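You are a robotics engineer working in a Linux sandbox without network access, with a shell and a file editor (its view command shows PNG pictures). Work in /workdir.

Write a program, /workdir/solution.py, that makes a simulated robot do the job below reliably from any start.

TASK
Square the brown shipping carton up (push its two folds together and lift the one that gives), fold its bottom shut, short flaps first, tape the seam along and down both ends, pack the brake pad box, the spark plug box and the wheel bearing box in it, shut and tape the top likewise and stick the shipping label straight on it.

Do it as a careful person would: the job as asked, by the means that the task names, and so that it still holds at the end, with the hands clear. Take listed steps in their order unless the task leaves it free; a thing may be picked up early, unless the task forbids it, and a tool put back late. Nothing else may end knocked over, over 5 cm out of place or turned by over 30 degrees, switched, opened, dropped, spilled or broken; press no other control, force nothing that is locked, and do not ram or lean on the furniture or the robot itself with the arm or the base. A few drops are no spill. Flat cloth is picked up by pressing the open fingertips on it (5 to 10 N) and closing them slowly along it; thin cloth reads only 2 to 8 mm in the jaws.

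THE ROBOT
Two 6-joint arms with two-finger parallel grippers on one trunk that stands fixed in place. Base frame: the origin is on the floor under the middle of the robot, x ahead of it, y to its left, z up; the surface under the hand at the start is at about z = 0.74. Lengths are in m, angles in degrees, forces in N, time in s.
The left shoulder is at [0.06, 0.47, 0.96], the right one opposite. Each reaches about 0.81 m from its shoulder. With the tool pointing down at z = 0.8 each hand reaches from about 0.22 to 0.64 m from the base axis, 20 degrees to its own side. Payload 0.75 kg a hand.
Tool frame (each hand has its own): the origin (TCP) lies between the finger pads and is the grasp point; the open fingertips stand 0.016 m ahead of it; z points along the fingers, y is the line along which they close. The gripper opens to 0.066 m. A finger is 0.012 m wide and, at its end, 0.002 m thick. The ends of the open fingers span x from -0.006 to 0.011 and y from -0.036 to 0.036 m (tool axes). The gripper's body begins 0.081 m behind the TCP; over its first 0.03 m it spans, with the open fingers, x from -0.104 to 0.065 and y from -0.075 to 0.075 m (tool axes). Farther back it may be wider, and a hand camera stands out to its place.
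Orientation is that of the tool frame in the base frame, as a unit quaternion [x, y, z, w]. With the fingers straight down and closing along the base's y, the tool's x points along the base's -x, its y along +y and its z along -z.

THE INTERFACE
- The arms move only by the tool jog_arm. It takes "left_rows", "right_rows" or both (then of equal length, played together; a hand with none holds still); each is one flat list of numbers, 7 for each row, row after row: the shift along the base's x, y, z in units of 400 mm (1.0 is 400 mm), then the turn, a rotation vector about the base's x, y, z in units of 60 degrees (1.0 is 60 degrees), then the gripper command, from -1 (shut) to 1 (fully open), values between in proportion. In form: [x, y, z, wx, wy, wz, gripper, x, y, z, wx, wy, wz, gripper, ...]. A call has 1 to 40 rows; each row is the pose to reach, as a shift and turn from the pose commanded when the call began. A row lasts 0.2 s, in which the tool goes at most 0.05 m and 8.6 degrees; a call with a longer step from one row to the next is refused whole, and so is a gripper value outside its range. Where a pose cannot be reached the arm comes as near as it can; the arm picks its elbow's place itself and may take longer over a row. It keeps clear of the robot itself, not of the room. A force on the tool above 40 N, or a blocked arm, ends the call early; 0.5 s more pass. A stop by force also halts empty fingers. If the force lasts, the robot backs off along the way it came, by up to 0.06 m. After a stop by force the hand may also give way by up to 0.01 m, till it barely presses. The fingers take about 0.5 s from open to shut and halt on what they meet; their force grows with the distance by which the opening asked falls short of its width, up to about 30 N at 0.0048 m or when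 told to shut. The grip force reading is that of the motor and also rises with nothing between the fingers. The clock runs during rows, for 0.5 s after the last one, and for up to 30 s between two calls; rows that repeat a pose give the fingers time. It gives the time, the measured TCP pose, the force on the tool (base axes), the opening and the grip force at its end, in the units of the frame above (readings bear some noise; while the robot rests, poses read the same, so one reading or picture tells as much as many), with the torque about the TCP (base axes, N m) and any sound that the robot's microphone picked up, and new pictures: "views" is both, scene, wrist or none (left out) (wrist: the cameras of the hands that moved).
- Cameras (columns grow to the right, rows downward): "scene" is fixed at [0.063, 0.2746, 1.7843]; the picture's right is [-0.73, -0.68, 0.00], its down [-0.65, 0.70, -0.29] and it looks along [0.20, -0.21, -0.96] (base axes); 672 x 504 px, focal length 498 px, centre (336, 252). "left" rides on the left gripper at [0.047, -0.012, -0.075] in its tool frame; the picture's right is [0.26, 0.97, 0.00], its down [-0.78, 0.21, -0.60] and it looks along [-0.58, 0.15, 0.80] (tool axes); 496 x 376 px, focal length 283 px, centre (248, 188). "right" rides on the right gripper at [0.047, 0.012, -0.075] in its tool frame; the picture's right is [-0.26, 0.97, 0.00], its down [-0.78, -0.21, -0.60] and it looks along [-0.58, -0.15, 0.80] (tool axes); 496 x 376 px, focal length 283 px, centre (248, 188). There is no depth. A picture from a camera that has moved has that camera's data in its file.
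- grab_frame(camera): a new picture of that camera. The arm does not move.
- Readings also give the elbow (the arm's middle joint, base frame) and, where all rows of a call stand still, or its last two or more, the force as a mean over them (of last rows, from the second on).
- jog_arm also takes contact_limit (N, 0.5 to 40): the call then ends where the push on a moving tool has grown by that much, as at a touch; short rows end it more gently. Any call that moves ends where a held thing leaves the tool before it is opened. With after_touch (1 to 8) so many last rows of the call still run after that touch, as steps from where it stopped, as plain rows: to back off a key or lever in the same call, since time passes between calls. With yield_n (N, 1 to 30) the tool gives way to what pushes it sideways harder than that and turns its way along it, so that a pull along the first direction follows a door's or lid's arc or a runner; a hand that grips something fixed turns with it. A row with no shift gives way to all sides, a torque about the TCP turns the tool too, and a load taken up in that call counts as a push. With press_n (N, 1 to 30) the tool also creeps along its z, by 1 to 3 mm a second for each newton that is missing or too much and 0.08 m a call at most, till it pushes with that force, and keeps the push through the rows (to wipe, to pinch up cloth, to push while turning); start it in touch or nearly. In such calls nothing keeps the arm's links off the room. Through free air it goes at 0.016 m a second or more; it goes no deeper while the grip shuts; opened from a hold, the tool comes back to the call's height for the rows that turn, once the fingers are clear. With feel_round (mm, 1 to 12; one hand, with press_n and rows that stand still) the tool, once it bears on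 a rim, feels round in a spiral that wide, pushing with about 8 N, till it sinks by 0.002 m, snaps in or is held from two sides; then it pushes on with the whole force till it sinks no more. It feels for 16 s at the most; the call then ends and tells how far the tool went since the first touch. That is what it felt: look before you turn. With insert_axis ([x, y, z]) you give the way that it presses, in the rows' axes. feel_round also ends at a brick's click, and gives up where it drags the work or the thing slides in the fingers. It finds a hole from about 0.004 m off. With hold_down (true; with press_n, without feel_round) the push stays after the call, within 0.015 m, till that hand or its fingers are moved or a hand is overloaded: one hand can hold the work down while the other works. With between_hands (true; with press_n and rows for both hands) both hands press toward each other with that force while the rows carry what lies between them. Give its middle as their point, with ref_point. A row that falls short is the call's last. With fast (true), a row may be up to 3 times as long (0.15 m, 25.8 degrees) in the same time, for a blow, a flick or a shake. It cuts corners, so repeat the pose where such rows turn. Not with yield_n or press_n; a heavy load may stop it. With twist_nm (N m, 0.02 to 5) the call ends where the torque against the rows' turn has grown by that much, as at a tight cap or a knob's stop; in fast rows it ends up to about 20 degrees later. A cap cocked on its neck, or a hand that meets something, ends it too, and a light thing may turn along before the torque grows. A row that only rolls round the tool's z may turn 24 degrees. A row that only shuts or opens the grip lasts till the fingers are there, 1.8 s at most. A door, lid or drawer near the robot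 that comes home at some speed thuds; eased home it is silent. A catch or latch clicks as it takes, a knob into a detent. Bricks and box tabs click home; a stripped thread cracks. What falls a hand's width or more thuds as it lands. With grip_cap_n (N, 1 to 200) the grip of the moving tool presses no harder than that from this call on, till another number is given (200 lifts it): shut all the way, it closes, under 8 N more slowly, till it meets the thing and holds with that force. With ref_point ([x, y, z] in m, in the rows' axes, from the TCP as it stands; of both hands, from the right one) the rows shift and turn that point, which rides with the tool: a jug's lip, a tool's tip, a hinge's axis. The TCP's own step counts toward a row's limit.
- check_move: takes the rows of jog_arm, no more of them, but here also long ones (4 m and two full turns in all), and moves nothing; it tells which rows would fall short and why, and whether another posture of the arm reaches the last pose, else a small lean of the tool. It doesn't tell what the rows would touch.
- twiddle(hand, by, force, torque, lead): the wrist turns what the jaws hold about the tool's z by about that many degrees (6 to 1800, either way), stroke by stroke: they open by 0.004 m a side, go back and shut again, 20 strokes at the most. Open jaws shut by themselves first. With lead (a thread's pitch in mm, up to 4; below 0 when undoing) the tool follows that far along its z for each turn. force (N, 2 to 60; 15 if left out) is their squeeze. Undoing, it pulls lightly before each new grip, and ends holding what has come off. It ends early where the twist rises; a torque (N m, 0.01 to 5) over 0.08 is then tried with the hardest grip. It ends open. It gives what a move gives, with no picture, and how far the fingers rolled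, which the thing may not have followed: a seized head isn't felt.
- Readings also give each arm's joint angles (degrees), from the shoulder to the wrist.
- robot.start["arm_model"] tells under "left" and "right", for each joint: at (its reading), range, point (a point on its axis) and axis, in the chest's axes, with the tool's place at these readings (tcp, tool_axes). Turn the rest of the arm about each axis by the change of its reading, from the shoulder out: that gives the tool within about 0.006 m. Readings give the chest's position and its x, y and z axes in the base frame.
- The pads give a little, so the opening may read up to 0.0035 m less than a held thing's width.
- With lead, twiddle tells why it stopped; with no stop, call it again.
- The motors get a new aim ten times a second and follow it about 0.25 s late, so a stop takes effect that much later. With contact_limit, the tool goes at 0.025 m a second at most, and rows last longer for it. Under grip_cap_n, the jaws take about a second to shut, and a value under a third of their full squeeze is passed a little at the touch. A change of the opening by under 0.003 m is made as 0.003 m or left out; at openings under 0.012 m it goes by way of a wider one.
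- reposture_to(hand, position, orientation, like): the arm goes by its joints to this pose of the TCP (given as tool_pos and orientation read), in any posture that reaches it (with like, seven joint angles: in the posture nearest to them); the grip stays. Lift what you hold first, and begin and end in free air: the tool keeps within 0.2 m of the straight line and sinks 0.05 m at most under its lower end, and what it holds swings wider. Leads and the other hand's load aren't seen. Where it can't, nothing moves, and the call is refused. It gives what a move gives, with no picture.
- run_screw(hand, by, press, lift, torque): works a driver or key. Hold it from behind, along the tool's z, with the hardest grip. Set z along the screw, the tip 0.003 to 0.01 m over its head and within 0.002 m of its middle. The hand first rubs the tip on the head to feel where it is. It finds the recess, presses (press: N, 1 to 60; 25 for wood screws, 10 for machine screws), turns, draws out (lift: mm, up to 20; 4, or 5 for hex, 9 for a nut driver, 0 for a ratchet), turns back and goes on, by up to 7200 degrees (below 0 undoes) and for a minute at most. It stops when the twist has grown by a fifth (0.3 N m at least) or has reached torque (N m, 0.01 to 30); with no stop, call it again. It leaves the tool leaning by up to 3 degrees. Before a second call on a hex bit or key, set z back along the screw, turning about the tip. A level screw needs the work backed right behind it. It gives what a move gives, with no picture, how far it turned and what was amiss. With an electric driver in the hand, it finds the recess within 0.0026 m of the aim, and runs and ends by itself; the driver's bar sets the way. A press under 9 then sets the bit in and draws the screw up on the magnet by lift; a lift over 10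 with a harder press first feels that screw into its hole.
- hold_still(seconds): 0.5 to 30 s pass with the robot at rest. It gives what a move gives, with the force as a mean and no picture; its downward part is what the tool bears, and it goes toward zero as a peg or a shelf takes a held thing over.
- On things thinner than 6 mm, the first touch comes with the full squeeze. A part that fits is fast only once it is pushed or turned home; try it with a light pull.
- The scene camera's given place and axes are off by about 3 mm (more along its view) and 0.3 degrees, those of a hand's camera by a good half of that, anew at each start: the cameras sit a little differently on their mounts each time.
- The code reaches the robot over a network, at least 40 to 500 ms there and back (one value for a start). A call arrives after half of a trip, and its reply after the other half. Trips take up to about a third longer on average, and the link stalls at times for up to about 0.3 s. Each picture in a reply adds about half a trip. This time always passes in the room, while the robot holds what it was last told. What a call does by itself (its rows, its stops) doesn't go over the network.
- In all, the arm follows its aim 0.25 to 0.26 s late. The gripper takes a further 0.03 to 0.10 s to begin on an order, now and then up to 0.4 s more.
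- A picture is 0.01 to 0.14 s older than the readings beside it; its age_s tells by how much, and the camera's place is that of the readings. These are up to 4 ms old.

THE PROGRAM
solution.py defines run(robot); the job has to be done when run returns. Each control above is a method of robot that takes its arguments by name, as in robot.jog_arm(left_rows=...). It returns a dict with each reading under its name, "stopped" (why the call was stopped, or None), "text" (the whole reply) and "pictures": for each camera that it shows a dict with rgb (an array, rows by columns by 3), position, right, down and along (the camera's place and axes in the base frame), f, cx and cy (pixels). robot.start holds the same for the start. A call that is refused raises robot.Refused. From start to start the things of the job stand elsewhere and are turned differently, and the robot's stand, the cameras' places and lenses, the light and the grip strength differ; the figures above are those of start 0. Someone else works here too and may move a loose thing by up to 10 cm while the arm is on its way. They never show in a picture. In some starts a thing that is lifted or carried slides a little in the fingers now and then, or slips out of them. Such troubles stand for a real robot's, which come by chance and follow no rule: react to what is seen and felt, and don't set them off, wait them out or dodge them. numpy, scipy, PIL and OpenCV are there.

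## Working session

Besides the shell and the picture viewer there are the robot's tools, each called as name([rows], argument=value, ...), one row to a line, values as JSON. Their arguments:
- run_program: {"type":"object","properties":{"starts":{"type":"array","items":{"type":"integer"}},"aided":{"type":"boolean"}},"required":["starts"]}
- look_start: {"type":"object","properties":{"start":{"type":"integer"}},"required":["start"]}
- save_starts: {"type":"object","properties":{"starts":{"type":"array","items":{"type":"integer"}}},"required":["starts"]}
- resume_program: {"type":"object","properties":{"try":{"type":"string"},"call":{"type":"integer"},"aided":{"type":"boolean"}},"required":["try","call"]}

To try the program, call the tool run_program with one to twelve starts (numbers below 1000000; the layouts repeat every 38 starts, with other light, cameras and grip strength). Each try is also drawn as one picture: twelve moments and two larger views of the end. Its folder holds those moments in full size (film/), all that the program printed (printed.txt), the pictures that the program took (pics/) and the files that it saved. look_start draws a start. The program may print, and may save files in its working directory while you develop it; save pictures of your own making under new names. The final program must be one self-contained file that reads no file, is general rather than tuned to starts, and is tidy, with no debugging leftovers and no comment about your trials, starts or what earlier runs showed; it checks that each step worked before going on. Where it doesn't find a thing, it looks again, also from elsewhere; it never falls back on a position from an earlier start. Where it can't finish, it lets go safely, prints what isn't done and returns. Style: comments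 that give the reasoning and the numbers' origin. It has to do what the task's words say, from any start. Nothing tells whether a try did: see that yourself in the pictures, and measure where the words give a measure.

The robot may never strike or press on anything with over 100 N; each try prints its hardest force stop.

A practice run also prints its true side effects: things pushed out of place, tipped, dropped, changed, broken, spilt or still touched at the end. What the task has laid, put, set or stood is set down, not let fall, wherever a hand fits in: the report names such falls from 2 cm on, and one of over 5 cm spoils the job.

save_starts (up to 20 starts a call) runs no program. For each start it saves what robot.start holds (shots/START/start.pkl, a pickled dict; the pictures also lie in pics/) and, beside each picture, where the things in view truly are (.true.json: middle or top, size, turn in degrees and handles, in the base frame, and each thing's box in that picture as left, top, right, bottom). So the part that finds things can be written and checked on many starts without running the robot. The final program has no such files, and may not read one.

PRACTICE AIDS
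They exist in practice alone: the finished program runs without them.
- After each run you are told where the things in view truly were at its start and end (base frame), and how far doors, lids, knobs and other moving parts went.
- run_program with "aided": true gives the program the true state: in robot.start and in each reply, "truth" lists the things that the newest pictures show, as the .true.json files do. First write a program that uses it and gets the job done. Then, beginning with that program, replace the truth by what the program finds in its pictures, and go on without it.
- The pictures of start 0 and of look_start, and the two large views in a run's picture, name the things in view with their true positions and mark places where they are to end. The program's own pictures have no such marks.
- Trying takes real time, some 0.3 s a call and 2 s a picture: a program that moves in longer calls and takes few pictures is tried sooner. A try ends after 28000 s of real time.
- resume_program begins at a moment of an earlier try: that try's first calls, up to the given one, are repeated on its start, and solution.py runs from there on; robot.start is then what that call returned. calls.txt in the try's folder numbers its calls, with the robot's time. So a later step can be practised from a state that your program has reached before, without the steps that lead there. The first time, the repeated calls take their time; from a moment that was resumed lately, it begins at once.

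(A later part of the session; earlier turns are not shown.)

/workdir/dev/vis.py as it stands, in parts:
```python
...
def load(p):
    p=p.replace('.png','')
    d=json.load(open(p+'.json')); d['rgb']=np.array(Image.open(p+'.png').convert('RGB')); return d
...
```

View /tmp/m.png

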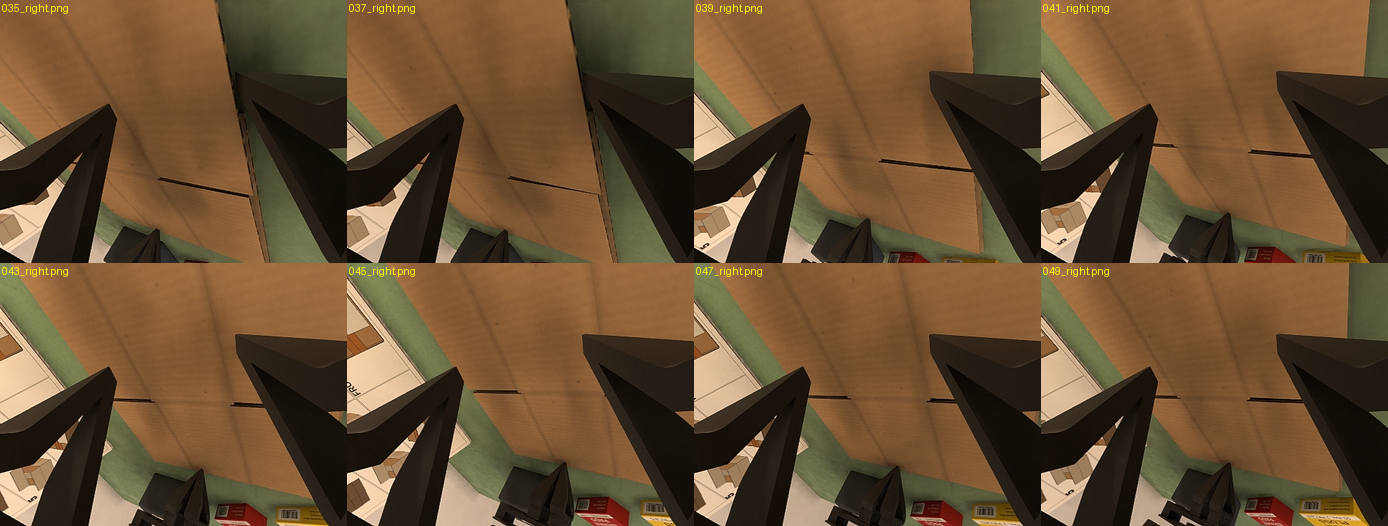

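```bash
cd /workdir; ls dev runs; cat dev/lib0.py
```

```text
dev:
e1.py
e2.py
e3.py
e4.py
e5.py
lib0.py
mont.py
vis.py

runs:
003_start14
004_start14
005_start14
006_start14
007_start7
008_start14
009_start14
010_start7
011_start7
012_start7
013_start7
import numpy as np, time, math
from scipy.spatial.transform import Rotation as Rot, Slerp

def unit(v):
    v=np.asarray(v,float); return v/np.linalg.norm(v)
def frame(z,y=None,x=None):
    z=unit(z)
    if y is not None:
        y=np.asarray(y,float); y=unit(y-z*(y@z)); x=np.cross(y,z)
    else:
        x=np.asarray(x,float); x=unit(x-z*(x@z)); y=np.cross(z,x)
    return np.column_stack([x,y,z])
def rot(axis,deg): return Rot.from_rotvec(unit(axis)*np.radians(deg)).as_matrix()
X,Y,Z=np.eye(3)
DOWN=frame(-Z,Y)
def cam_frame(hand):
    s=1 if hand=='left' else -1
    return np.array([0.047,-0.012*s,-0.075]), np.column_stack([[0.26*s,0.97,0],[-0.78,0.21*s,-0.6],[-0.58,0.15*s,0.8]])

class Bot:
    def __init__(s,robot):
        s.r=robot; s.last=robot.start; s.p={}; s.R={}; s.g={}
        for h in ('left','right'):
            s.sync(h); s.g[h]=np.clip(s.last[h+'_width']/0.033-1,-1,1)
    def pos(s,h): return np.array(s.last[h+'_tool_pos'])
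    def ori(s,h): return Rot.from_quat(s.last[h+'_orientation']).as_matrix()
    def force(s,h): return np.array(s.last[h+'_wrist_force'])
    def sync(s,h): s.p[h]=s.pos(h); s.R[h]=s.ori(h)
    def go(s,left=None,right=None,step=0.04,turn=7,hold=0,verbose=True,**kw):
        """left/right: list of (p,R,g) waypoints, None keeps"""
        paths={h:w for h,w in (('left',left),('right',right)) if w is not None}
        for h in paths:
            if isinstance(paths[h],tuple): paths[h]=[paths[h]]
        n=max(len(w) for w in paths.values())
        cur={h:(s.p[h],s.R[h],s.g[h]) for h in paths}; rows={h:[] for h in paths}
        for i in range(n):
            nxt={}
            for h,w in paths.items():
                t=w[min(i,len(w)-1)]; t=tuple(t)+(None,)*(3-len(t))
                nxt[h]=tuple(c if v is None else (np.asarray(v,float) if k<2 else v) for k,(c,v) in enumerate(zip(cur[h],t)))
            k=1
            for h in paths:
                k=max(k,math.ceil(np.linalg.norm(nxt[h][0]-cur[h][0])/step-1e-6),math.ceil(np.degrees(Rot.from_matrix(nxt[h][1]@cur[h][1].T).magnitude())/turn-1e-6))
            for h in paths:
                rv=Rot.from_matrix(nxt[h][1]@cur[h][1].T).as_rotvec()
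                for j in range(1,k+1):
                    f=j/k
                    rows[h].append((cur[h][0]+f*(nxt[h][0]-cur[h][0]),Rot.from_rotvec(rv*f).as_matrix()@cur[h][1],cur[h][2]+f*(nxt[h][2]-cur[h][2])))
            cur=nxt
        for h in paths: rows[h]+= [rows[h][-1]]*hold
        N=len(next(iter(rows.values()))); i=0
        while i<N:
            j=min(N,i+40)
            # keep the turn within a call under 170 degrees
            for h in paths:
                for m in range(i,j):
                    if np.degrees(Rot.from_matrix(rows[h][m][1]@s.R[h].T).magnitude())>165: j=min(j,m); break
            a={}
            for h in paths:
                flat=[]
                for p,R,g in rows[h][i:j]:
                    flat+=list((p-s.p[h])/0.4)+list(np.degrees(Rot.from_matrix(R@s.R[h].T).as_rotvec())/60)+[float(np.clip(g,-1,1))]
                a[h+'_rows']=[float(v) for v in flat]
            k2=dict(kw)
            if j<N: k2.pop('views',None)
            s.last=s.r.jog_arm(**a,**k2)
            for h in paths: s.p[h],s.R[h],s.g[h]=rows[h][j-1]
            rem=[l for l in s.last['text'].split('\n') if not l.startswith(('left_','right_','chest','time_s','left joints','right joints'))]
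            if rem and not s.last['stopped']: print('REMARK',rem)
            if verbose:
                for h in paths: s.report(h)
            if s.last['stopped']:
                print('STOPPED',s.last['stopped'])
                for h in paths: s.sync(h)
                break
            i=j
        return s.last
    def report(s,h):
        L=s.last
        print(f"t={L['time_s']:.1f} {h[0]} cmd",np.round(s.p[h],3),'err mm',np.round((s.pos(h)-s.p[h])*1000,1),'deg',np.round(np.degrees(Rot.from_matrix(s.ori(h)@s.R[h].T).as_rotvec()),1),'F',L[h+'_wrist_force'],'w',L[h+'_width'],'g',L[h+'_grasp_force'],'q',np.round(np.delete(L[h+'_joint angles'],2)).astype(int))
    def look(s,h,eye,at,up=Z,**kw):
        al=unit(np.array(at)-np.array(eye)); rt=unit(np.cross(al,up)); dn=np.cross(al,rt)
        c,M=cam_frame(h); u,_,vt=np.linalg.svd(M); M=u@vt
        R=np.column_stack([rt,dn,al])@M.T
        return (np.array(eye)-R@c,R)
def thing(L,name):
    for t in L.get('truth',[]):
        if t['name']==name: return t

SH={'left':np.array([0.06,0.47,0.96]),'right':np.array([0.06,-0.47,0.96])}
L1,L2,L3,OFF=0.3059,0.300,0.1998,11.31
LIM=np.array([[-175,175],[-104,70],[2,178],[-175,175],[-105,126],[-175,175]])
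def ik(h,p,R,flip=False):
    w=np.asarray(p,float)-L3*R[:,2]-SH[h]; d=np.linalg.norm(w)
    if d>L1+L2: return None
    q1=np.degrees(np.arctan2(w[1],w[0])); el=np.degrees(np.arctan2(np.hypot(w[0],w[1]),w[2]))
    a=el-np.degrees(np.arccos((L1**2+d*d-L2**2)/(2*L1*d))); f=el+np.degrees(np.arccos((L2**2+d*d-L1**2)/(2*L2*d)))
    q2=a-OFF; M=(rot(Z,q1)@rot(Y,f)).T@R
    q6=np.degrees(np.arccos(np.clip(M[2,2],-1,1))); q5=np.degrees(np.arctan2(M[1,2],M[0,2])); q7=np.degrees(np.arctan2(M[2,1],-M[2,0]))
    if flip: q6=-q6; q5=(q5+360)%360-180; q7=(q7+360)%360-180
    s=1 if h=='right' else -1
    return np.array([s*q1,q2,f-q2,s*q5,q6,s*q7])
def tilt(az,lean,roll=0):
    """tool pointing toward azimuth az, lean degrees off straight down; roll 0: camera below"""
    return rot(Z,az)@rot(Y,-lean)@DOWN@rot(Z,roll)
def tip(p,R,d=0.0155): return (np.asarray(p,float)-d*R[:,2],R)
def state(robot,cam='scene',names=None):
    r=robot.grab_frame(camera=cam); o=[]
    for t in r.get('truth',[]):
        n=t['name'].replace('brown shipping carton','C').replace(' flap','').replace('bottom','bot')
        if 'now' in t: o.append(f"{n[2:]}={t['now']:.0f}")
        elif n=='C' or (names and any(k in n for k in names)): o.append(f"{n}{t.get('centre',t.get('top'))} yaw{t.get('yaw')} tilt{t.get('tilt')}")
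    print('   ','; '.join(sorted(o))); return r
def quiet_end():
    print('\n'*3+' '*3000)
def at(p,R,off): return (np.asarray(p,float)-R@np.asarray(off,float),R)
def short(b,*hs):
    for h in hs:
        print(' ',h[0],'err',np.round((b.pos(h)-b.p[h])*1000).astype(int),'F',np.round(b.force(h)).astype(int),'pos',np.round(b.pos(h),3),end='')
def walls(robot):
    r=robot.grab_frame(camera='scene'); T={t['name'][22:]:t for t in r['truth'] if 'carton' in t['name']}
    a=T['left wall']['now'] if 'left wall' in T else (T['right wall']['now'] if 'right wall' in T else (180-T['back wall']['now'] if 'back wall' in T else None))
    print('  ang',a,T.get('',{}).get('centre'),T.get('',{}).get('tilt'),{k:v['now'] for k,v in T.items() if 'flap' in k and abs(v['now'])>1})
    return a
def settle(b,tol=0.0012,n=5,**targets):
    for i in range(n):
        w={}
        for h,t in targets.items():
            e=t[0]-b.pos(h); er=Rot.from_matrix(t[1]@b.ori(h).T)
            if np.linalg.norm(e)>tol or np.degrees(er.magnitude())>1: w[h]=(b.p[h]+e,er.as_matrix()@b.R[h])
        if not w: break
        b.go(**w,verbose=False,step=0.01)
def goto(b,step=0.04,tol=0.0012,**targets):
    b.go(**targets,verbose=False,step=step); settle(b,tol=tol,**targets)
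def touch(b,h,d,reach=0.03,st=0.003,lag=0.006):
    """creep along d till the lag has grown; returns measured position"""
    d=unit(d); e0=None; hist=[]
    for i in range(int(reach/st)+4):
        b.go(**{h:(b.p[h]+d*st,)},verbose=False); hist.append(b.pos(h)@d)
        if len(hist)>3 and hist[-1]-hist[-4]<st*0.7: break
    return b.pos(h)
```

```bash
cd /workdir; cat dev/e3.py; cat dev/vis.py; cat dev/mont.py; cat dev/e5.py
```

```text
def run(robot):
    b=Bot(robot)
    cx,cy=0.458,0.055
    RL=tilt(-90,10,0); RR=tilt(0,30,-90)
    s=np.sign(RR[2,1]); off=[0,-s*0.033,0.0155]
    kw=dict(verbose=False); y=cy-0.14; e=cx-0.137
    b.go(left=tip([cx+0.03,cy+0.10,0.86],RL)+(-1,),right=at([e-0.015,y,0.86],RR,off)+(1,),**kw)
    b.go(left=tip([cx+0.03,cy+0.10,0.738],RL),right=at([e-0.015,y,0.75],RR,off),step=0.02,hold=2,**kw)
    settle(b,right=at([e-0.012,y,0.75],RR,off))
    p=touch(b,'right',-Z); dz=(p+b.ori('right')@off)[2]-0.74; print('dz',dz)
    for d,z in ((-0.012,0.745),(0.004,0.745),(0.018,0.745)):
        goto(b,right=at([e+d,y,z+dz],RR,off),step=0.005)
        short(b,'right'); a=walls(robot)
    p0=b.p['right']
    for d,z in ((0.002,0.005),(0.008,0.02),(0.025,0.04),(0.045,0.055),(0.065,0.07),(0.085,0.07),(0.06,0.07),(0.03,0.07),(-0.01,0.07)):
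        b.go(right=(p0+[d,0,z],),step=0.005,hold=1,views='wrist',**kw)
        short(b,'right'); a=walls(robot)
    quiet_end()
import numpy as np, json, cv2
from PIL import Image
def load(p):
    p=p.replace('.png','')
    d=json.load(open(p+'.json')); d['rgb']=np.array(Image.open(p+'.png').convert('RGB')); return d
def proj(c,P):
    Q=np.asarray(P,float)-c['position']; z=Q@np.array(c['along'])
    return np.stack([c['cx']+c['f']*(Q@np.array(c['right']))/z,c['cy']+c['f']*(Q@np.array(c['down']))/z],-1)
def ray(c,u,v): return np.array(c['along'])+(u-c['cx'])/c['f']*np.array(c['right'])+(v-c['cy'])/c['f']*np.array(c['down'])
def onz(c,u,v,z):
    r=ray(c,u,v); return np.array(c['position'])+r*(z-c['position'][2])/r[2]
def rect(c,o,ax,ay,w,h,res):
    i,j=np.meshgrid((np.arange(int(w/res))+.5)*res,(np.arange(int(h/res))+.5)*res)
    P=np.array(o)+i[...,None]*np.array(ax)+j[...,None]*np.array(ay)
    uv=proj(c,P).astype(np.float32)-0.5
    return cv2.remap(c['rgb'],uv[...,0],uv[...,1],cv2.INTER_CUBIC)
def grid(im,res,step,x0,y0,sx=1,sy=1):
    im=im.copy(); h,w=im.shape[:2]
    for k in range(int(w*res/step)+1):
        x=int(k*step/res); o=im.copy(); cv2.line(o,(x,0),(x,h),(255,255,255),1); im=cv2.addWeighted(o,.25,im,.75,0); cv2.putText(im,'%d'%round((x0+sx*k*step)*1000),(x+1,10),0,0.35,(255,255,0))
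    for k in range(int(h*res/step)+1):
        y=int(k*step/res); o=im.copy(); cv2.line(o,(0,y),(w,y),(255,255,255),1); im=cv2.addWeighted(o,.25,im,.75,0); cv2.putText(im,'%d'%round((y0+sy*k*step)*1000),(1,y+10),0,0.35,(255,255,0))
    return im
#!/usr/bin/env python3
"""mont.py [-c cols] [-s scale] files... -> /tmp/m.png"""
import sys,os
from PIL import Image,ImageDraw
a=sys.argv[1:]; cols=3; sc=1.0; out='/tmp/m.png'; crop=None
while a and a[0].startswith('-'):
    if a[0]=='-c': cols=int(a[1])
    if a[0]=='-s': sc=float(a[1])
    if a[0]=='-o': out=a[1]
    if a[0]=='-r': crop=tuple(map(int,a[1].split(',')))
    a=a[2:]
if os.path.exists(out): os.remove(out)
ims=[Image.open(f).convert('RGB') for f in a]
if crop: ims=[i.crop(crop) for i in ims]
ims=[i.resize((int(i.width*sc),int(i.height*sc)),Image.LANCZOS) for i in ims]
w=max(i.width for i in ims); h=max(i.height for i in ims); cols=min(cols,len(ims))
W=Image.new('RGB',(w*cols,h*((len(ims)+cols-1)//cols)))
for k,(i,f) in enumerate(zip(ims,a)):
    ImageDraw.Draw(i).text((2,2),'/'.join(f.split('/')[-3:])[-36:],fill=(255,255,0)); W.paste(i,((k%cols)*w,(k//cols)*h))
W.save(out); print(W.size)
def run(robot):
    import pickle
    b=Bot(robot); rng=np.random.default_rng(0); log=[]
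    def fk(h,q):
        s=1 if h=='right' else -1
        B=rot(Z,s*q[0]); F=B@rot(Y,q[1]+q[2]); R=F@rot(Z,s*q[3])@rot(Y,q[4])@rot(Z,s*q[5])
        return SH[h]+L1*(B@rot(Y,q[1]+OFF))[:,2]+L2*F[:,2]+L3*R[:,2],R
    for i in range(70):
        w={}
        for h,s in (('left',1),('right',-1)):
            while True:
                if i%5==0:
                    p=np.array([rng.uniform(0.28,0.5),s*rng.uniform(0.17,0.4),rng.uniform(0.92,1.15)]); R=tilt(-s*rng.uniform(20,70),rng.uniform(0,40),rng.uniform(-60,60))
                else:
                    sc=[0,0.03,0.01,0.005,0.015][i%5]
                    p=b.p[h]+rng.normal(size=3)*sc*0.6; R=rot(rng.normal(size=3),sc*100)@b.R[h]
                q=ik(h,p,R)
                if q is not None and q[4]>20 and q[4]<115 and q[2]>30 and p[2]>0.9 and s*p[1]>0.15 and p[0]<0.52: break
            w[h]=(p,R,1)
        q0={h:np.delete(b.last[h+'_joint angles'],2) for h in w}
        b.go(**w,verbose=False,hold=int(rng.integers(0,3)))
        for h in w: log.append(dict(h=h,q0=q0[h],qc=ik(h,b.p[h],b.R[h]),q=np.delete(b.last[h+'_joint angles'],2),qm=ik(h,b.pos(h),b.ori(h)),F=b.force(h),M=b.last[h+'_moment'],p=b.p[h],pm=b.pos(h)))
    pickle.dump(log,open('log.pkl','wb'))
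    r=robot.jog_arm(right_rows=sum([[0.1*k,-0.05*k,0,0,0,0,1] for k in range(1,12)],[]))
    print(r['stopped']); print(r['text'])
    quiet_end()
```

View /workdir/start0/pics/000_scene.png

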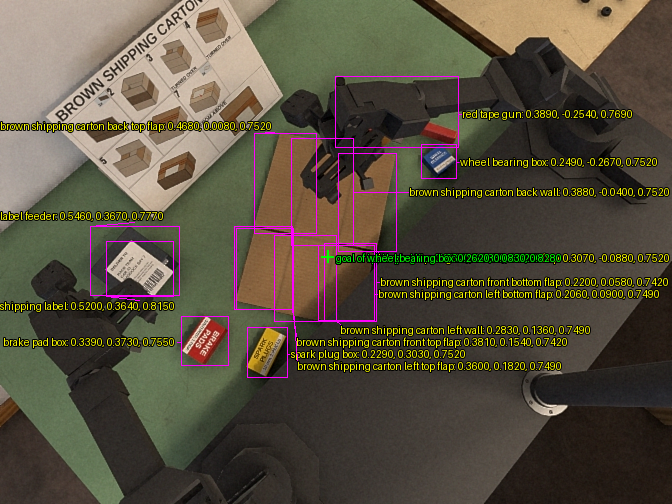

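```bash
cd /workdir; cat shots/7/pics/000_scene.true.json | python3 -c "
import json,sys
d=json.load(sys.stdin)
for t in (d if isinstance(d,list) else d.get('truth',d)): print(t)
"; cat runs/013_start7/printed.txt | head -60; ls runs/013_start7 runs/013_start7/film
```

```text
time_s
things
dz 0.0011001400855501497
  r err [ -2 -10  -5] F [ 0  0 -1] pos [ 0.329 -0.086  0.776]  ang 2.0 [0.459, 0.053, 0.742] 0 {}
  r err [-2 -7  2] F [-2 -5  2] pos [ 0.346 -0.084  0.776]  ang 2.0 [0.46, 0.053, 0.742] 0 {}
  r err [-3 -3  2] F [-1  0  0] pos [ 0.361 -0.083  0.777]  ang 2.0 [0.465, 0.052, 0.742] 0 {}
  r err [-6 -5 -4] F [ 0 -1 -2] pos [ 0.36  -0.085  0.776]  ang 2.0 [0.465, 0.052, 0.742] 0 {}
  r err [ -9  -9 -12] F [-2  0 -5] pos [ 0.362 -0.088  0.782]  ang 2.0 [0.466, 0.052, 0.742] 0 {'back bottom flap': -2.3}
  r err [ -7  -7 -11] F [ 0 -2 -3] pos [ 0.382 -0.086  0.804]  ang 2.0 [0.467, 0.052, 0.742] 0 {'back bottom flap': -1.2}
  r err [ -8  -6 -12] F [-2  0 -3] pos [ 0.401 -0.086  0.818]  ang 2.0 [0.467, 0.052, 0.742] 0 {'back bottom flap': -1.2}
  r err [ -8  -5 -11] F [ 0 -1 -4] pos [ 0.421 -0.085  0.833]  ang 2.0 [0.467, 0.052, 0.742] 0 {'back bottom flap': -1.2}
  r err [-5 -3 -1] F [-5 -6  1] pos [ 0.444 -0.083  0.844]  ang 2.0 [0.467, 0.052, 0.742] 0 {'back bottom flap': -1.2}
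  r err [-1 -4 -8] F [ 5  7 -2] pos [ 0.422 -0.083  0.836]  ang 2.0 [0.467, 0.052, 0.742] 0 {'back bottom flap': -1.2}
  r err [ 0 -4 -8] F [ 4  5 -3] pos [ 0.393 -0.084  0.837]  ang 2.0 [0.467, 0.052, 0.742] 0 {'back bottom flap': -1.2}
  r err [-1 -4 -6] F [ 3  7 -3] pos [ 0.352 -0.084  0.839]  ang 2.0 [0.467, 0.052, 0.742] 0 {'back bottom flap': -1.2}



                                                                                                                                                                                                                                                                                                                                                                                                                                                                                                                                                                                                                                                                                                                                                                                                                                                                                                                                                                                                                                                                                                                                                                                                                                                                                                                                                                                                                                                                                                                                                                                                                                                                                                                                                                                                                                                                                                                                                                                                                                                                                                                        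                                                                                                                                                                                                                                                                                                                                                                                                                                                                                                                                                                                                                                                                                                                                                                                                                                                                                                                                                                                                
runs/013_start7:
calls.txt
film
film.png
pics
printed.txt
solution.py

runs/013_start7/film:
00_0s.png
01_12s.png
02_17s.png
03_24s.png
04_33s.png
05_36s.png
06_41s.png
07_44s.png
08_50s.png
09_55s.png
10_58s.png
11_62s.png
```

```bash
cd /workdir; cat shots/7/pics/000_scene.true.json | head -c 7000; echo; for r in 008_start14 009_start14 010_start7 011_start7; do echo == $r; sed -n '/^def run/,$p' runs/$r/solution.py; head -c 2500 runs/$r/printed.txt | sed 's/  */ /g'; done
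```

```text
{"time_s": 0.0, "things": [{"name": "brown shipping carton", "centre": [0.458, 0.055, 0.742], "size": [0.24, 0.101, 0.004], "yaw": -90.0, "tilt": 0, "foot_top_z": [0.74, 0.743]}, {"name": "brake pad box", "centre": [0.442, 0.303, 0.755], "size": [0.082, 0.052, 0.03], "yaw": 40.0, "tilt": 0, "foot_top_z": [0.74, 0.77], "box": [133, 256, 185, 301]}, {"name": "brown shipping carton inside", "top": [0.413, 0.055, 0.828], "size": [0.228, 0.158], "yaw": -90.0}, {"name": "spark plug box", "centre": [0.332, 0.224, 0.752], "size": [0.088, 0.044, 0.024], "yaw": 38.0, "tilt": 0, "foot_top_z": [0.74, 0.764], "box": [181, 298, 231, 345]}, {"name": "wheel bearing box", "centre": [0.323, -0.34, 0.752], "size": [0.054, 0.054, 0.024], "yaw": -84.0, "tilt": 0, "foot_top_z": [0.74, 0.764], "box": [465, 247, 503, 282]}, {"name": "shipping label", "centre": [0.543, 0.305, 0.815], "size": [0.076, 0.114, 0.0], "yaw": -90.0, "tilt": 0, "foot_top_z": [0.814, 0.816], "box": [131, 191, 166, 247]}, {"name": "brown shipping carton back bottom flap", "centre": [0.364, -0.115, 0.752], "handles": [[0.329, -0.154, 0.752]], "moves": "turns", "axis": [0.0, -1.0, 0.0], "pivot": [0.407, -0.115, 0.752], "now": 0.0, "shut_open": [90.0, 0.0], "box": [310, 238, 433, 302]}, {"name": "brown shipping carton back wall", "centre": [0.458, -0.115, 0.752], "moves": "turns", "axis": [-1.0, 0.0, 0.0], "pivot": [0.458, -0.235, 0.75], "now": 178.0, "shut_open": [90.0, 0.0], "box": [298, 212, 423, 263]}, {"name": "brown shipping carton front bottom flap", "centre": [0.364, 0.055, 0.742], "handles": [[0.329, 0.094, 0.742]], "moves": "turns", "axis": [0.0, 1.0, 0.0], "pivot": [0.407, 0.055, 0.742], "now": 0.0, "shut_open": [90.0, 0.0], "box": [234, 264, 350, 322]}, {"name": "brown shipping carton left bottom flap",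 "centre": [0.368, 0.09, 0.749], "handles": [[0.333, 0.063, 0.75]], "moves": "turns", "axis": [0.0, -1.0, 0.03], "pivot": [0.411, 0.09, 0.749], "now": 0.0, "shut_open": [90.0, 0.0], "box": [227, 261, 315, 320]}, {"name": "brown shipping carton left wall", "centre": [0.458, 0.09, 0.749], "moves": "turns", "axis": [-1.0, 0.0, 0.0], "pivot": [0.458, 0.005, 0.75], "now": 2.0, "shut_open": [90.0, 0.0], "box": [218, 219, 308, 280]}, {"name": "brown shipping carton back top flap", "centre": [0.552, -0.115, 0.752], "handles": [[0.587, -0.115, 0.752]], "moves": "turns", "axis": [0.0, 1.0, 0.0], "pivot": [0.509, -0.115, 0.752], "now": 0.0, "shut_open": [90.0, 0.0], "box": [292, 167, 405, 217]}, {"name": "label feeder", "centre": [0.569, 0.305, 0.777], "size": [0.12, 0.118, 0.075], "yaw": -90.0, "tilt": 0, "foot_top_z": [0.74, 0.815], "box": [130, 178, 181, 247]}, {"name": "brown shipping carton left top flap", "centre": [0.548, 0.09, 0.749], "handles": [[0.583, 0.09, 0.749]], "moves": "turns", "axis": [0.0, 1.0, -0.03], "pivot": [0.505, 0.09, 0.749], "now": 0.0, "shut_open": [90.0, 0.0], "box": [214, 184, 297, 237]}, {"name": "brown shipping carton front top flap", "centre": [0.552, 0.055, 0.742], "handles": [[0.587, 0.055, 0.742]], "moves": "turns", "axis": [0.0, -1.0, 0.0], "pivot": [0.509, 0.055, 0.742], "now": 0.0, "shut_open": [90.0, 0.0], "box": [215, 184, 300, 219]}, {"name": "red tape gun", "centre": [0.482, -0.381, 0.769], "size": [0.307, 0.125, 0.058], "yaw": 10.0, "tilt": 0, "foot_top_z": [0.74, 0.798], "handles": [[0.393, -0.414, 0.769]], "box": [450, 115, 530, 251]}]}
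== 008_start14
def run(robot):
    b=Bot(robot)
    cx,cy=0.408,0.105
    RL=tilt(-90,20,-90); RR=tilt(90,12,90)
    s=np.sign(RL[2,1]); off=[0,-s*0.033,0.0155]
    kw=dict(verbose=False)
    b.go(left=at([cx,cy+0.14,0.86],RL,off)+(1,),right=tip([cx,cy-0.31,0.86],RR)+(-1,),**kw)
    b.go(left=at([cx,cy+0.14,0.735],RL,off),right=tip([cx,cy-0.31,0.733],RR),step=0.02,hold=2,**kw)
    for d,z in ((0.01,0.738),(0.02,0.742),(0.02,0.75),(0.03,0.755),(0.035,0.76),(0.035,0.77),(0.04,0.79)):
        b.go(left=at([cx,cy+0.12-d,0.736],RL,off),right=tip([cx,cy-0.29+d,z],RR),step=0.005,hold=1,**kw)
        short(b,'left','right'); a=walls(robot)
        if a>4: break
    hy=cy-0.12
    if a>4:
      for a,l in ((20,20),(35,20),(50,25),(70,30),(90,40),(100,45),(90,40),(80,40),(70,40),(60,40)):
        r=0.154; t=np.radians(a)
        b.go(left=at([cx,cy+0.115,0.736],RL,off),right=tip([cx,hy-r*np.cos(t),0.74+r*np.sin(t)],tilt(90,l+20,90)),step=0.015,**kw)
        short(b,'left','right'); walls(robot)
    quiet_end()
 l err [ 5 20 4] F [-5 12 13] pos [0.413 0.209 0.766] r err [-4 -7 5] F [-4 -4 3] pos [ 0.404 -0.185 0.758] ang 2.0 [0.408, 0.112, 0.742] 0 {}
 l err [ 7 26 4] F [-10 17 17] pos [0.415 0.205 0.765] r err [ -3 -16 2] F [ -6 -11 2] pos [ 0.405 -0.185 0.759] ang 2.0 [0.409, 0.112, 0.742] 0 {}
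 l err [ 7 25 3] F [-8 15 15] pos [0.415 0.204 0.765] r err [ -4 -17 -6] F [-2 -5 -2] pos [ 0.404 -0.186 0.759] ang 2.0 [0.409, 0.111, 0.742] 0 {}
 l err [ 9 35 3] F [-14 23 22] pos [0.417 0.204 0.765] r err [ -1 -27 -7] F [ -3 -14 -1] pos [ 0.407 -0.186 0.763] ang 2.0 [0.411, 0.111, 0.743] 1 {}
STOPPED stopped in row 3 (left hand): the force on the tool passed its limit at 40 N (the readings are from after the stop); the commanded pose is now the measured one
 l err [0 0 0] F [ 2 0 -1] pos [0.418 0.203 0.765] r err [0 0 0] F [1 0 0] pos [ 0.411 -0.187 0.766] ang 2.0 [0.414, 0.11, 0.744] 1 {}
 l err [12 36 3] F [-12 26 24] pos [0.42 0.2 0.765] r err [ 6 -33 -13] F [ -4 -19 0] pos [ 0.414 -0.187 0.772] ang 2.0 [0.416, 0.108, 0.744] 1 {}
STOPPED stopped in row 3 (left hand): the force on the tool passed its limit at 40 N (the readings are from after the stop); the commanded pose is now the measured one
 l err [0 0 0] F [0 0 3] pos [0.42 0.2 0.765] r err [0 0 0] F [ 2 0 -1] pos [ 0.415 -0.188 0.773] ang 2.0 [0.417, 0.107, 0.744] 1 {}



 == 009_start14
def run(robot):
    b=Bot(robot)
    cx,cy=0.408,0.105
    RL=tilt(-90,10,0); RR=tilt(0,30,-90)
    s=np.sign(RR[2,1]); off=[0,-s*0.033,0.0155]
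    kw=dict(verbose=False); y=cy-0.14; e=cx-0.137
    print(ik('right',*at([e,y,0.74],RR,off)))
    b.go(left=tip([cx+0.03,cy+0.10,0.86],RL)+(-1,),right=at([e-0.015,y,0.86],RR,off)+(1,),**kw)
    b.go(left=tip([cx+0.03,cy+0.10,0.738],RL),right=at([e-0.015,y,0.731],RR,off),step=0.02,hold=2,**kw)
    short(b,'left','right'); walls(robot)
    for d,z in ((-0.01,0.748),(0.012,0.748),(0.012,0.765),(0.02,0.785),(0.035,0.805),(0.06,0.82),(0.08,0.825),(0.06,0.83),(0.03,0.83),(0,0.83)):
        b.go(right=at([e+d,y,z],RR,off),step=0.005,hold=1,views='wrist',**kw)
        short(b,'right'); a=walls(robot)
    quiet_end()
[ 73.12825294 39.98218313 94.00229147 -42.48990194 45.1027639
 13.58436243]
 l err [ 0 3 22] F [1 0 1] pos [0.438 0.211 0.775] r err [ 0 -4 42] F [ 1 -1 2] pos [ 0.277 -0.039 0.803] ang 2.0 [0.408, 0.105, 0.742] 0 {}
 r err [-5 -8 28] F [ 0 2 -4] pos [ 0.277 -0.043 0.806] ang 2.0 [0.408, 0.105, 0.742] 0 {}
 r err [-5 -7 37] F [-1 -3 0] pos [ 0.299 -0.042 0.815] ang 2.0 [0.408, 0.105, 0.742] 0 {}
 r err [-5 -8 26] F [ 0 0 -4] pos [ 0.299 -0.043 0.821] ang 2.0 [0.408, 0.105, 0.742] 0 {}
 r err [-5 -7 26] F [ 1 0 -4] pos [ 0.306 -0.042 0.841] ang 2.0 [0.408, 0.105, 0.742] 0 {}
 r err [-5 -7 26] F [ 0 0 -4] pos [ 0.322 -0.042 0.861] ang 2.0 [0.408, 0.105, 0.742] 0 {}
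 r err [-5 -5 30] F [ 0 -3 -2] pos [ 0.347 -0.04 0.88 ] ang 2.0 [0.408, 0.105, 0.742] 0 {}
 r err [-5 -4 37] F [-4 -6 0] pos [ 0.367 -0.039 0.892] ang 2.0 [0.408, 0.105, 0.742] 0 {}
 r err [ 0 -4 29] F [ 3 7 -2] pos [ 0.352 -0.039 0.889] ang 2.0 [0.408, 0.105, 0.742] 0 {}
 r err [-1 -4 30] F [ 2 6 -2] pos [ 0.321 -0.039 0.89 ] ang 2.0 [0.408, 0.105, 0.742] 0 {}
 r err [ 0 -3 31] F [ 2 8 -2] pos [ 0.292 -0.038 0.891] ang 2.0 [0.408, 0.105, 0.742] 0 {}



 == 010_start7
def run(robot):
    b=Bot(robot)
    cx,cy=0.458,0.055
    RL=tilt(-90,10,0); RR=tilt(0,30,-90)
    s=np.sign(RR[2,1]); off=[0,-s*0.033,0.0155]
    kw=dict(verbose=False); y=cy-0.14; e=cx-0.137
    print(ik('right',*at([e,y,0.74],RR,off)))
    b.go(left=tip([cx+0.03,cy+0.10,0.86],RL)+(-1,),right=at([e-0.015,y,0.86],RR,off)+(1,),**kw)
    print(robot.check_move(right_rows=[-0.05/.4,0,-0.129/.4,0,0,0,1])['text'])
    b.go(left=tip([cx+0.03,cy+0.10,0.738],RL),right=at([e-0.015,y,0.731],RR,off),step=0.02,hold=2,**kw)
    short(b,'left','right'); walls(robot)
    for d,z in ((-0.01,0.748),(0.012,0.748),(0.012,0.765),(0.02,0.785),(0.035,0.805),(0.06,0.82),(0.08,0.825),(0.06,0.83),(0.03,0.83),(0,0.83)):
        b.go(right=at([e+d,y,z],RR,off),step=0.005,hold=1,views='wrist',**kw)
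        short(b,'right'); a=walls(robot)
    quiet_end()
[ 64.70727794 36.23999 101.9222358 -47.20792836 38.02787964
 11.77515014]
right hand would fall short: row 1 (row 1: the arm would meet the robot's body; short by 0.025 m and 0.0 degrees; no clear posture reaches the last pose from here; it does with the tool turned by [0.0, 15.0, 0.0] degrees about the base axes)
 l err [-2 -1 11] F [-2 2 10] pos [0.486 0.157 0.764] r err [ 2 -2 9] F [-2 -3 9] pos [ 0.328 -0.087 0.77 ] ang 2.0 [0.459, 0.054, 0.742] 0 {}
 r err [-6 -5 -7] F [ 1 2 -4] pos [ 0.326 -0.09 0.771] ang 2.0 [0.459, 0.054, 0.742] 0 {}
 r err [-5 -5 2] F [-3 -6 2] pos [ 0.349 -0.09 0.78 ] ang 2.0 [0.459, 0.054, 0.742] 0 {}
 r err [-6 -7 -9] F [-1 0 -4] pos [ 0.347 -0.092 0.786] ang 2.0 [0.459, 0.054, 0.742] 0 {}
 r err [ -6 -7 -10] F [-1 0 -3] pos [ 0.356 -0.092 0.805] ang 2.0 [0.459, 0.054, 0.742] 0 {}
 r err [ -6 -6 -10] F [ 0 -1 -4] pos [ 0.371 -0.091 0.825] ang 2.0 [0.459, 0.053, 0.742] 0 {}
 r err [-5 -4 -7] F [-2 -3 -1] pos [ 0.396 -0.089 0.843] ang 2.0 [0.459, 0.053, 0.742] 0 {}
 r err [-5 -3 1] F [-5 -5 0] pos [ 0.417 -0.088 0.856] ang 2.0 [0.46, 0.053, 0.742] 0 {}
 r err [-1 -3 -7] F [ 5 6 -2] pos [ 0.401 -0.088 0.853] ang 2.0 [0.46, 0.053, 0.742] 0 {}
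 r err [ 0 -3 -6] F [ 5 6 -2] pos [ 0.372 -0.088 0.854] ang 2.0 [0.46, 0.053, 0.742] 0 {}
 r err [ 0 -2 -5] F [ 4 6 -2] pos [ 0.342 -0.087 0.855] ang 2.0 [0.46, 0.053, 0.742] 0 {}



 == 011_start7
def run(robot):
    import pickle
    b=Bot(robot); rng=np.random.default_rng(0); log=[]
    def fk(h,q):
        s=1 if h=='right' else -1
        B=rot(Z,s*q[0]); F=B@rot(Y,q[1]+q[2]); R=F@rot(Z,s*q[3])@rot(Y,q[4])@rot(Z,s*q[5])
        return SH[h]+L1*(B@rot(Y,q[1]+OFF))[:,2]+L2*F[:,2]+L3*R[:,2],R
    for i in range(70):
        w={}
        for h,s in (('left',1),('right',-1)):
            while True:
                if i%5==0:
                    p=np.array([rng.uniform(0.28,0.5),s*rng.uniform(0.17,0.4),rng.uniform(0.92,1.15)]); R=tilt(-s*rng.uniform(20,70),rng.uniform(0,40),rng.uniform(-60,60))
                else:
                    sc=[0,0.03,0.01,0.005,0.015][i%5]
                    p=b.p[h]+rng.normal(size=3)*sc*0.6; R=rot(rng.normal(size=3),sc*100)@b.R[h]
                q=ik(h,p,R)
                if q is not None and q[4]>20 and q[4]<115 and q[2]>30 and p[2]>0.9 and s*p[1]>0.15 and p[0]<0.52: break
            w[h]=(p,R,1)
        q0={h:np.delete(b.last[h+'_joint angles'],2) for h in w}
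        b.go(**w,verbose=False,hold=int(rng.integers(0,3)))
        for h in w: log.append(dict(h=h,q0=q0[h],qc=ik(h,b.p[h],b.R[h]),q=np.delete(b.last[h+'_joint angles'],2),qm=ik(h,b.pos(h),b.ori(h)),F=b.force(h),M=b.last[h+'_moment'],p=b.p[h],pm=b.pos(h)))
    pickle.dump(log,open('log.pkl','wb'))
    r=robot.jog_arm(right_rows=sum([[0.1*k,-0.05*k,0,0,0,0,1] for k in range(1,12)],[]))
    print(r['stopped']); print(r['text'])
    quiet_end()
None
time_s: 122.4
left_tool_pos: [0.4145, 0.2884, 0.978]
left_orientation: [0.563, 0.774, -0.166, 0.238]
left_wrist_force: [-2.4, 1.5, 0.8]
left_moment: [0.05, 0.12, 0.0]
left_width: 0.066
left_grasp_force: 0.1
left_joint angles: [13.6, -1.6, 0.0, 114.7, 35.9, 53.0, -77.1]
left_elbow: [0.11, 0.458, 1.2621]
right_tool_pos: [0.609, -0.3425, 1.131]
right_orientation: [0.691, -0.674, -0.063, -0.255]
right_wrist_force: [-4.1, -0.3, -0.8]
right_moment: [-0.03, -0.09, 0.0]
right_width: 0.066
right_grasp_force: 0.1
right_joint angles: [4.6, 42.9, 0.0, 13.9, 25.2, 103.1, -76.7]
right_elbow: [0.307, -0.45, 1.1389]
right hand out of reach, approached as far as the arm can: row 5 (row 5: the arm is stretched; short by 0.024 m and 0.0 degrees)
right joints allow a turn about the tool's z of: [250.0, -100.0]
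chest position: [-0.0001, -0.0001, 0.9599]
chest axes: [[1.0, 0.0, 0.0], [0.0, 1.0, 0.0], [0.0, 0.0, 1.0]]



 
```

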